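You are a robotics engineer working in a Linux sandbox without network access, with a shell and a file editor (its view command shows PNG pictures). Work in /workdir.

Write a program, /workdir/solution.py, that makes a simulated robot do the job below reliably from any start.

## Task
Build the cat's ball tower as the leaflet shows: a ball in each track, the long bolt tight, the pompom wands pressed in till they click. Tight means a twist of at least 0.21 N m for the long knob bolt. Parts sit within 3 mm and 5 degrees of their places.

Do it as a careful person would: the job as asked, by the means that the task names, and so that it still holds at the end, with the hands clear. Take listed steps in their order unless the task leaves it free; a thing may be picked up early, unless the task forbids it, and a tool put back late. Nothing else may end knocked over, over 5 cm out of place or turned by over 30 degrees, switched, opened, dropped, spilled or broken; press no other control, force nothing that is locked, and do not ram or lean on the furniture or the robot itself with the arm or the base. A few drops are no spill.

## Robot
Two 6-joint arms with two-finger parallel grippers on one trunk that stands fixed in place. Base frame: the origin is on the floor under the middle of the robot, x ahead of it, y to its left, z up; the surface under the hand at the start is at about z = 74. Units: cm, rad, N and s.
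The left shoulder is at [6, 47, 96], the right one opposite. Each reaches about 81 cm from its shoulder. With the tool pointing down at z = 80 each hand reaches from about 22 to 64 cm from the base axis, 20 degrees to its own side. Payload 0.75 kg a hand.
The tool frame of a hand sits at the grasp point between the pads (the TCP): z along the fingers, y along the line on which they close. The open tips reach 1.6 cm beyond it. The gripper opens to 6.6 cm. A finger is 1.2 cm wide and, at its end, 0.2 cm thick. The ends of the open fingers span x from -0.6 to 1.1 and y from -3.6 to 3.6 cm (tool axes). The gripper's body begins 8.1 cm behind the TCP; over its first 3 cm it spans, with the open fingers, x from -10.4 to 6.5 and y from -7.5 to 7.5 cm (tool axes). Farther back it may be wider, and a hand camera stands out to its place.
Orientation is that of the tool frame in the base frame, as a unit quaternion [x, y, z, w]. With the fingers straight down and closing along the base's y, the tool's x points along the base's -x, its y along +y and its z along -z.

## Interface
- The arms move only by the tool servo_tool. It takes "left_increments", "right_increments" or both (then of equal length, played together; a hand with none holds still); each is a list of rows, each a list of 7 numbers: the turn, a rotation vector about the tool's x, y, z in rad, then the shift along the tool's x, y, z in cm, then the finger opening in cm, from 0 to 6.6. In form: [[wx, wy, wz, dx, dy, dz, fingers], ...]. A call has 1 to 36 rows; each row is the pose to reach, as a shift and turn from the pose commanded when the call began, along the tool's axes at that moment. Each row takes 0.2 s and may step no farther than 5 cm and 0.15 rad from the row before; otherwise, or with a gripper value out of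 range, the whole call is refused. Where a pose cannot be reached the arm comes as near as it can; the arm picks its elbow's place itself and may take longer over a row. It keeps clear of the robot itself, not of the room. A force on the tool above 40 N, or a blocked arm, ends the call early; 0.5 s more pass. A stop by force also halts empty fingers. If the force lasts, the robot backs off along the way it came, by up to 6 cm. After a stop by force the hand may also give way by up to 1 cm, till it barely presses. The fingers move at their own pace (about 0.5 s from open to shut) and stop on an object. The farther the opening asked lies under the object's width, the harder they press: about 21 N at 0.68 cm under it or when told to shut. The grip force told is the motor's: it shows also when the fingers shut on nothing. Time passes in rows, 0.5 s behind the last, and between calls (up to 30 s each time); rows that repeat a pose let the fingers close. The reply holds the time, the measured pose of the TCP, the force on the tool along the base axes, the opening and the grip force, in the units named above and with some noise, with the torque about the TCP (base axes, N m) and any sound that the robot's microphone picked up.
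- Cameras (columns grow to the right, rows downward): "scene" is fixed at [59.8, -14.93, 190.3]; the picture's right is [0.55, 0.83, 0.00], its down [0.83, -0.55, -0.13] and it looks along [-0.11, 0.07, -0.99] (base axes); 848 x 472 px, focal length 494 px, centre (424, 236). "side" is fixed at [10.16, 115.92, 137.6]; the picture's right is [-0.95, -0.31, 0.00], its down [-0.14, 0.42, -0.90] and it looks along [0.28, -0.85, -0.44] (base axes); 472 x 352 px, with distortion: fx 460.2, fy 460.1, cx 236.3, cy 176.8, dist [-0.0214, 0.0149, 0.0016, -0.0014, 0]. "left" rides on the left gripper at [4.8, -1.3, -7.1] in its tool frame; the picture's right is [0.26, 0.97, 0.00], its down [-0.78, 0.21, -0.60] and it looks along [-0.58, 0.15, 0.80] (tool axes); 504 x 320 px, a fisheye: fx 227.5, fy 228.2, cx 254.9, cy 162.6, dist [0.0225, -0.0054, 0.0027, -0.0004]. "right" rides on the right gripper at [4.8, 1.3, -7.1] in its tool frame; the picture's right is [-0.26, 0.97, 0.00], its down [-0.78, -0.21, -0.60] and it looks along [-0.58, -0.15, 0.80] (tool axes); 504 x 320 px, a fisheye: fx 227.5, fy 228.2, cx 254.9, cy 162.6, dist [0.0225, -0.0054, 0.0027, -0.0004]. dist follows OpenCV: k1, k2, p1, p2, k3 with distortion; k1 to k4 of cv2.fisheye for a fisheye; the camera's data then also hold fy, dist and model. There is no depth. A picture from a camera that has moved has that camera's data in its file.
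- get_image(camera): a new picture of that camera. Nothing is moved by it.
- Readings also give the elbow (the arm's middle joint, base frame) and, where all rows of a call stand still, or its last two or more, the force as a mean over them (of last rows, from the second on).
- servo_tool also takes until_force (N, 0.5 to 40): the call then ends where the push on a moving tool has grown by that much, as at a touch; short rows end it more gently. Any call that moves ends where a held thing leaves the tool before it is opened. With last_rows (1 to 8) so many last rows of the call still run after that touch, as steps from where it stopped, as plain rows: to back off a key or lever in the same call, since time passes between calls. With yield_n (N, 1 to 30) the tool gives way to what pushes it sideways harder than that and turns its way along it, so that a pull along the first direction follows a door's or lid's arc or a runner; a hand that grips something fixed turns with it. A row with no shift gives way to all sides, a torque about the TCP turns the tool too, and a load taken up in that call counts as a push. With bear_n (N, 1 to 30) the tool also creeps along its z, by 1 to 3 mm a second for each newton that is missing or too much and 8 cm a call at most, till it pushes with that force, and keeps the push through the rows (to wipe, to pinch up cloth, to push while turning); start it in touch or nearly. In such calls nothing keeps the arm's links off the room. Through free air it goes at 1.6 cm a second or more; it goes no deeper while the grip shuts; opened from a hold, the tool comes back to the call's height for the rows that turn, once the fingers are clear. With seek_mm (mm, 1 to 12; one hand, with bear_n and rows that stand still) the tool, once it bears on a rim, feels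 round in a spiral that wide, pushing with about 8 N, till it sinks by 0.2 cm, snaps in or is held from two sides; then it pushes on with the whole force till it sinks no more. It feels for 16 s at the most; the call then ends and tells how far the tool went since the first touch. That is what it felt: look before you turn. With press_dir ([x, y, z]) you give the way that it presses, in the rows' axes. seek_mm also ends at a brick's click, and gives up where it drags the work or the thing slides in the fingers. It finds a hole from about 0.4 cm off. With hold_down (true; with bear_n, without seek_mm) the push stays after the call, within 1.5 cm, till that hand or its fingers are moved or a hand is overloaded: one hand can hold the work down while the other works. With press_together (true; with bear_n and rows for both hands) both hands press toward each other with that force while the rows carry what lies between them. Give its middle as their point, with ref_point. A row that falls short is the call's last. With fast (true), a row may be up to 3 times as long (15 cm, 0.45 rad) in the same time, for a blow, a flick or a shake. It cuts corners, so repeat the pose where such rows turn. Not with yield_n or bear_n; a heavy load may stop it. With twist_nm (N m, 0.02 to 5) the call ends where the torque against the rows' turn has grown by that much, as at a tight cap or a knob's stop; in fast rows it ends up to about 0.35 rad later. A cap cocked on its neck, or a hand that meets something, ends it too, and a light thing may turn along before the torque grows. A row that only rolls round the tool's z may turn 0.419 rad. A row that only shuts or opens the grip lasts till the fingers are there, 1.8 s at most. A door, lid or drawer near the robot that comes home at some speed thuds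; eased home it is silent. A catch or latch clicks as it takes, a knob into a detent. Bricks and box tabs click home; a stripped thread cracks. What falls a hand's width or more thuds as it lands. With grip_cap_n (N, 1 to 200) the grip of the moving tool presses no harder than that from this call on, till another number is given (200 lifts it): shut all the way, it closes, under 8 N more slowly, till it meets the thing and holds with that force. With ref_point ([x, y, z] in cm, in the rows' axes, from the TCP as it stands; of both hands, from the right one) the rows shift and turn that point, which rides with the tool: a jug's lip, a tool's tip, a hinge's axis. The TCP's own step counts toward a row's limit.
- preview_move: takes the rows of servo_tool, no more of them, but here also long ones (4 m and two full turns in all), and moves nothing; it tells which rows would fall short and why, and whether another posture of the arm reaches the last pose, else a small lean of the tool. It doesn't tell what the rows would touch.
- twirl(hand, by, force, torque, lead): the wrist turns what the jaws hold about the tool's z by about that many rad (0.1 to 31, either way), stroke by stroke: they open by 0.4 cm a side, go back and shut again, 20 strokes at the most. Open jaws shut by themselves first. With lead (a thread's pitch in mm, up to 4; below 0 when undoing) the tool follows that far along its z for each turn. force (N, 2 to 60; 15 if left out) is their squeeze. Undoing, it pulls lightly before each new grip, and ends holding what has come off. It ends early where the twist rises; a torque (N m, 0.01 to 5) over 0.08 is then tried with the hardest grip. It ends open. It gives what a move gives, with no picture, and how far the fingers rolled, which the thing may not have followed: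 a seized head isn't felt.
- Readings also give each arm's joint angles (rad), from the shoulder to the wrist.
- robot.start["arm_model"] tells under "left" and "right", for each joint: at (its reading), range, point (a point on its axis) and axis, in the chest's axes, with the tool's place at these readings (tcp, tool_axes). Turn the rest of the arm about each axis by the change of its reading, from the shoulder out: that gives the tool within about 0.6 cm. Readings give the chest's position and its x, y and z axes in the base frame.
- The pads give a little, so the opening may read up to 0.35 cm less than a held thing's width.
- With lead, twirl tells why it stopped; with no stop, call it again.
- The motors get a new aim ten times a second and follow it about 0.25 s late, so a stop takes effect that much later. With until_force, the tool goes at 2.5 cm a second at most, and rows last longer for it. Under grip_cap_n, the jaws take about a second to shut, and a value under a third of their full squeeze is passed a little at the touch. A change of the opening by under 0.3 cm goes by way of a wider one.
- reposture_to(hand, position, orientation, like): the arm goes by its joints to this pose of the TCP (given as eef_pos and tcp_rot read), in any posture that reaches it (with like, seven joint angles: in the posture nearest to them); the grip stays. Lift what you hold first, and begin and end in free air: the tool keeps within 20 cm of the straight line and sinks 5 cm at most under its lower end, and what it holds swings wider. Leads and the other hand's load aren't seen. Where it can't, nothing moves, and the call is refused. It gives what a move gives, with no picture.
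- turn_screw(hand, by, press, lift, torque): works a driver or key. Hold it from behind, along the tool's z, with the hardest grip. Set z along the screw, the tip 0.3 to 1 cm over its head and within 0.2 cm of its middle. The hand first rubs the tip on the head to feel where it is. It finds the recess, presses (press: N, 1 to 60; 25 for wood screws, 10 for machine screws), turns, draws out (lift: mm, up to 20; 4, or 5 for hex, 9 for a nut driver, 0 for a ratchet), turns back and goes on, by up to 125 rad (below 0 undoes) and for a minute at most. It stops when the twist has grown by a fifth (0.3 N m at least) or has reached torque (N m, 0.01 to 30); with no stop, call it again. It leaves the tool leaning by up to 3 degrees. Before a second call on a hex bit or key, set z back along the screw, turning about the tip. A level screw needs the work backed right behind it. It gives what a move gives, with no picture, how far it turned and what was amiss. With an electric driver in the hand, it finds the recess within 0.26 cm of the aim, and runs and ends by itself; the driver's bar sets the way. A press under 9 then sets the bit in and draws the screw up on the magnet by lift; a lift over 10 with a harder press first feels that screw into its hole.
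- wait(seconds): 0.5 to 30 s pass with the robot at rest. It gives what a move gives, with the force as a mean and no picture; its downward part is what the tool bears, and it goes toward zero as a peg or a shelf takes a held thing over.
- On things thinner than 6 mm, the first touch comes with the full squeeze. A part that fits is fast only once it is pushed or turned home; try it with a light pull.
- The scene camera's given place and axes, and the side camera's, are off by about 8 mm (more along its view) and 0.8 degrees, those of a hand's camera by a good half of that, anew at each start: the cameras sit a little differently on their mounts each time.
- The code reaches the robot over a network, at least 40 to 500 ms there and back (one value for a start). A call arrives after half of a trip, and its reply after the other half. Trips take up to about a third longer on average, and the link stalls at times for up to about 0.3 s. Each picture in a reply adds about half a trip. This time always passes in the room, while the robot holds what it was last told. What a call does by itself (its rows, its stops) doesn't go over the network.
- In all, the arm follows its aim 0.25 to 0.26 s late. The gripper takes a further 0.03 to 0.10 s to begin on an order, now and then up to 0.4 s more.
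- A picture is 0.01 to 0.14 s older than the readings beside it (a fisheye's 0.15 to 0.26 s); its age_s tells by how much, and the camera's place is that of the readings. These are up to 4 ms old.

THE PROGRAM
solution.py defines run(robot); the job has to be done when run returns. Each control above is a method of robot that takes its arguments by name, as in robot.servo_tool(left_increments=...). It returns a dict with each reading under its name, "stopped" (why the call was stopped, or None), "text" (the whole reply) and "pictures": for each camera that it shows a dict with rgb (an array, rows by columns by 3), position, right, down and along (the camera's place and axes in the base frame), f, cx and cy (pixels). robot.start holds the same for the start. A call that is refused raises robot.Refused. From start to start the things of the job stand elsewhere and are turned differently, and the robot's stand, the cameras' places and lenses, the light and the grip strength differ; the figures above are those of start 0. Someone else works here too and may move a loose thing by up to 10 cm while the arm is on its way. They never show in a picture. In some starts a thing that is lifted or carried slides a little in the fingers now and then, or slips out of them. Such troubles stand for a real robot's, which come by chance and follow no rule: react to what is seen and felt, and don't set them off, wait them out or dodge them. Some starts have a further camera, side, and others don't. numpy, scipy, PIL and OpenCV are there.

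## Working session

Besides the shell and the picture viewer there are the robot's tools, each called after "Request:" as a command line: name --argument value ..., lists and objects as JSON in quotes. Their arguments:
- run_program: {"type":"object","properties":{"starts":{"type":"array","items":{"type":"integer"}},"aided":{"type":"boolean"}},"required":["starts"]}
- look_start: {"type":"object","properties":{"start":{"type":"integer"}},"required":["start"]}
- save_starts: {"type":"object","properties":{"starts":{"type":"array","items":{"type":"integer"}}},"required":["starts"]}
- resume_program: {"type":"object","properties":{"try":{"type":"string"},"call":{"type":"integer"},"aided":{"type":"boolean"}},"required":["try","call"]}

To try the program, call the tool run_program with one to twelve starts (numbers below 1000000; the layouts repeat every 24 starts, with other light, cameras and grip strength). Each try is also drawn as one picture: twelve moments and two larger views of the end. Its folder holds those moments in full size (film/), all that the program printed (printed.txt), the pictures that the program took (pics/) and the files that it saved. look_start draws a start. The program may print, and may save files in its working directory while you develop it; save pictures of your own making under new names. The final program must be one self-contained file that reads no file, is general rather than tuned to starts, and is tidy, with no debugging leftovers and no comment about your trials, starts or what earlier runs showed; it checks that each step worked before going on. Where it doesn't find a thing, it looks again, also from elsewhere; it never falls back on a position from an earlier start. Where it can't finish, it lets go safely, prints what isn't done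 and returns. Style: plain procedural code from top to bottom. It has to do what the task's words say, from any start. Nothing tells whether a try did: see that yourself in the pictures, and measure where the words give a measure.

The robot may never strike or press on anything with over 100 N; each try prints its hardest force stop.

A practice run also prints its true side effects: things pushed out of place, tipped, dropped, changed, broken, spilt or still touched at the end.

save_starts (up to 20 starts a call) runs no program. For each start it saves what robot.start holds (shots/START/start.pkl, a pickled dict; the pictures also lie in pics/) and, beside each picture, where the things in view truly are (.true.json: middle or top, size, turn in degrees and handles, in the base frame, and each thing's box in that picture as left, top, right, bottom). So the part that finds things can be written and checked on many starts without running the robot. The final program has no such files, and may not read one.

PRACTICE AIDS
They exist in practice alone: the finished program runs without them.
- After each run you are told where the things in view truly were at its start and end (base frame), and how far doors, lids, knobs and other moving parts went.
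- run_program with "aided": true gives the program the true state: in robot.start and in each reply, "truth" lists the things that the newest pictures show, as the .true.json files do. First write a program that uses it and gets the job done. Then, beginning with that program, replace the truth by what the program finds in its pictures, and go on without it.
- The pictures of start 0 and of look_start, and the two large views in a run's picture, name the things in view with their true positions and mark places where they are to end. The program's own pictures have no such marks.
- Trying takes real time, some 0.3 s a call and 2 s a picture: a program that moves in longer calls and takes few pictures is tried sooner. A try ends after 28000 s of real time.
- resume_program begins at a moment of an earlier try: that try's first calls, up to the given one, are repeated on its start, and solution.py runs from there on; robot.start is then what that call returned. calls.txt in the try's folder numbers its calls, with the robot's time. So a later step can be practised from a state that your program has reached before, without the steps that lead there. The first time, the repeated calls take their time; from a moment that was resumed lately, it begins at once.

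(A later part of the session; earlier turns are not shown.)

View /workdir/v/a.png

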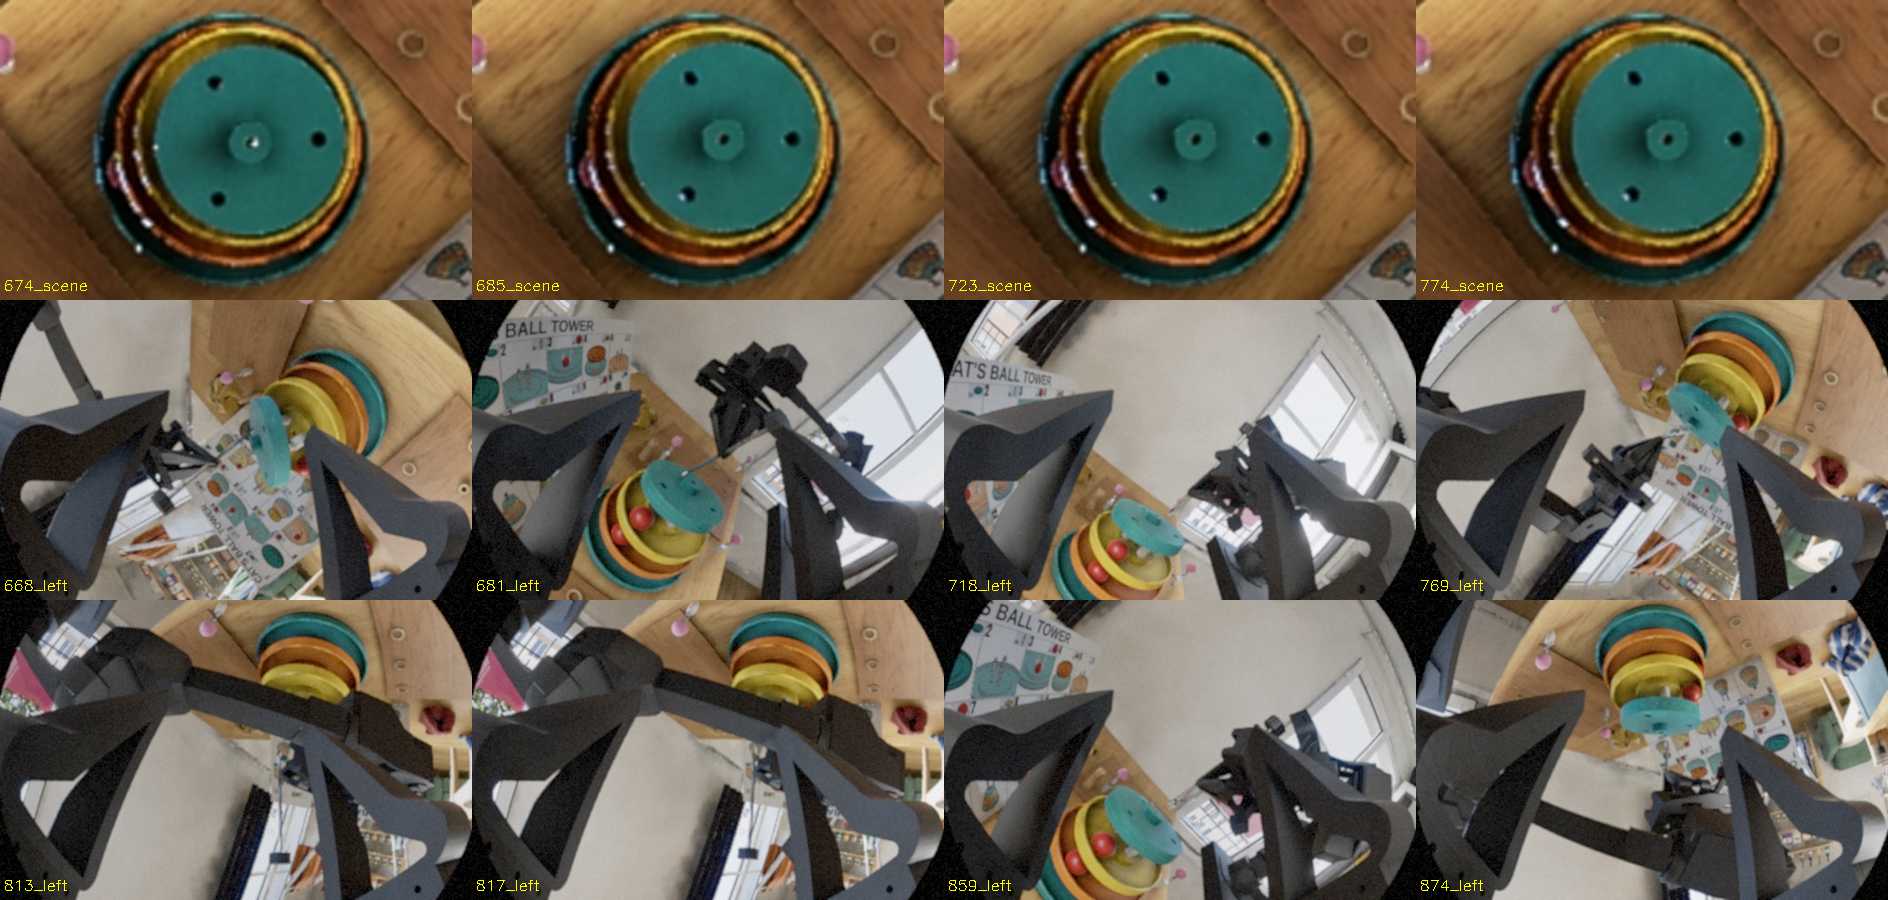

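```bash
cd /workdir && cmp solution.py runs/tidy_022.py && echo "identical to the tested build" && python3 -m py_compile solution.py && wc -l solution.py && echo "--- file access / leftovers:" && grep -nE "open\(|imwrite|imread|pickle|truth|np\.(load|save)|\.json|TODO|debug" solution.py; echo "--- prints:"; grep -n "print(" solution.py; echo "--- run:"; sed -n '/^def run(/,$p' solution.py; ls -dt */ | head; ls runs | tail -20
```

```text
identical to the tested build
2594 solution.py
--- file access / leftovers:
--- prints:
2573:            print(f"Clearing the hands: {mishap}")
2589:        print("The tower is built.")
2593:        print(f"Not done, as {mishap}. Still to be fitted: {parts}.")
--- run:
def run(robot):
    set_up_arms(robot)
    try:
        keep_trying(robot, find_base)
        keep_trying(robot, find_holder)
        steps = leaflet_steps()
        for kind, place in steps:
            if kind == "wide" or not things("built", "post"):
                with suppress(*MISHAPS):
                    keep_trying(robot, lay_bolt_aside, dict(steps)["bolt"], attempts=3)
            keep_trying(robot, fit_part, kind, place)
            if kind == "bolt":
                keep_trying(robot, tighten_bolt, place)
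        print("The tower is built.")
    except MISHAPS as mishap:
        missing = {kind: count - len(things("built", kind)) for kind, count in COUNTS.items() if kind != "base"}
        parts = ", ".join(f"{count} x {kind}" for kind, count in missing.items() if count)
        print(f"Not done, as {mishap}. Still to be fitted: {parts}.")
    clear_hands(robot)
__pycache__/
runs/
tools/
v/
src/
src_bak012/
src_bak011/
shots/
pics/
start0/
021_start185
021_start188
021_start189
022_start170
022_start171
022_start173
022_start174
022_start176
022_start178
022_start179
022_start180
022_start186
022_start187
022_start190
022_start208
sol_019.py
sol_020.py
sol_021.py
tidy_021.py
tidy_022.py
```

```bash
cd /workdir && cmp solution.py runs/tidy_022.py && echo "identical to the tested build"; sed -n '/^def clear_hands(/,/^def run(/p' solution.py; sed -n '/^def tighten_bolt(/,/^def [a-z_]*(.*/{p}' solution.py | head -70; for d in runs/022_start*; do echo "== $d"; cat $d/printed.txt | tail -4; done
```

```text
identical to the tested build
def clear_hands(robot):
    """Puts down what is still held and takes both arms away from the work."""
    for attempt in range(4):
        try:
            if attempt or loaded_hand():
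                back_off(robot)
            for hand in empty_first():
                if ARMS[hand]["load"]:
                    set_down(robot, hand)
                park(robot, hand)
            return
        except MISHAPS as mishap:
            print(f"Clearing the hands: {mishap}")


def run(robot):
def tighten_bolt(robot, place):
    """Screws the knob down in strokes that end in one posture, shorter ones as the twist rises.

    Once the fingers slip over the knob's ribs, the ends vary, as only a finger on a rib's flank shows the whole twist.
    """
    hand = nearest_hand(WORLD["tower"][:3, 3])
    arm = ARMS[hand]
    start, longest = plan_strokes(hand, apply(WORLD["tower"] @ place, 0.6 * UP), things("built", "bolt"))
    arm.update(opening=4.8, tower=WORLD["tower"])
    travel(robot, hand, drawn_back(start, 4))
    R, angle, twists, tight = start[:3, :3], longest, [0.0], False
    for stroke in range(int(7 * 2 * np.pi / longest)):
        knob = grip_knob(robot, hand, place, R)
        turn_about(robot, hand, knob, -angle)
        twists.append(read_twist(robot, hand))
        relax(robot, hand)
        fingers(robot, hand, 4.8, grip_cap_n=200)
        second, most = sorted(twists[-9:])[-2:]
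        tight = most > TIGHT + 0.1 or second > TIGHT + 0.02
        if tight:
            break
        angle = np.clip((TIGHT + 0.13 - most) / TWIST_RISE, 22 * DEG, longest)
        slipping = most > 0.15 and twists[-1] < most
        R = rot_z(angle - longest + slipping * (stroke % 5) * 6 * DEG) @ start[:3, :3]
        glide(robot, hand, pinching(knob + 0.2 * UP, R), 4.4)
    glide(robot, hand, drawn_back(arm["tool"], 5), 1.8)
    if not tight:
        raise Trouble("the bolt does not get tight")


# ---------------------------------------------------------------- the job

def farthest_first(points):
== runs/022_start170
The tower is built.
== runs/022_start171
The tower is built.
== runs/022_start173
The tower is built.
== runs/022_start174
The tower is built.
== runs/022_start176
The tower is built.
== runs/022_start178
The tower is built.
== runs/022_start179
The tower is built.
== runs/022_start180
The tower is built.
== runs/022_start186
The tower is built.
== runs/022_start187
The tower is built.
== runs/022_start190
Clearing the hands: the arm was stopped on its way
Clearing the hands: the arm was stopped on its way
Clearing the hands: the arm was stopped on its way
Clearing the hands: the arm was stopped on its way
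== runs/022_start208
The tower is built.
```

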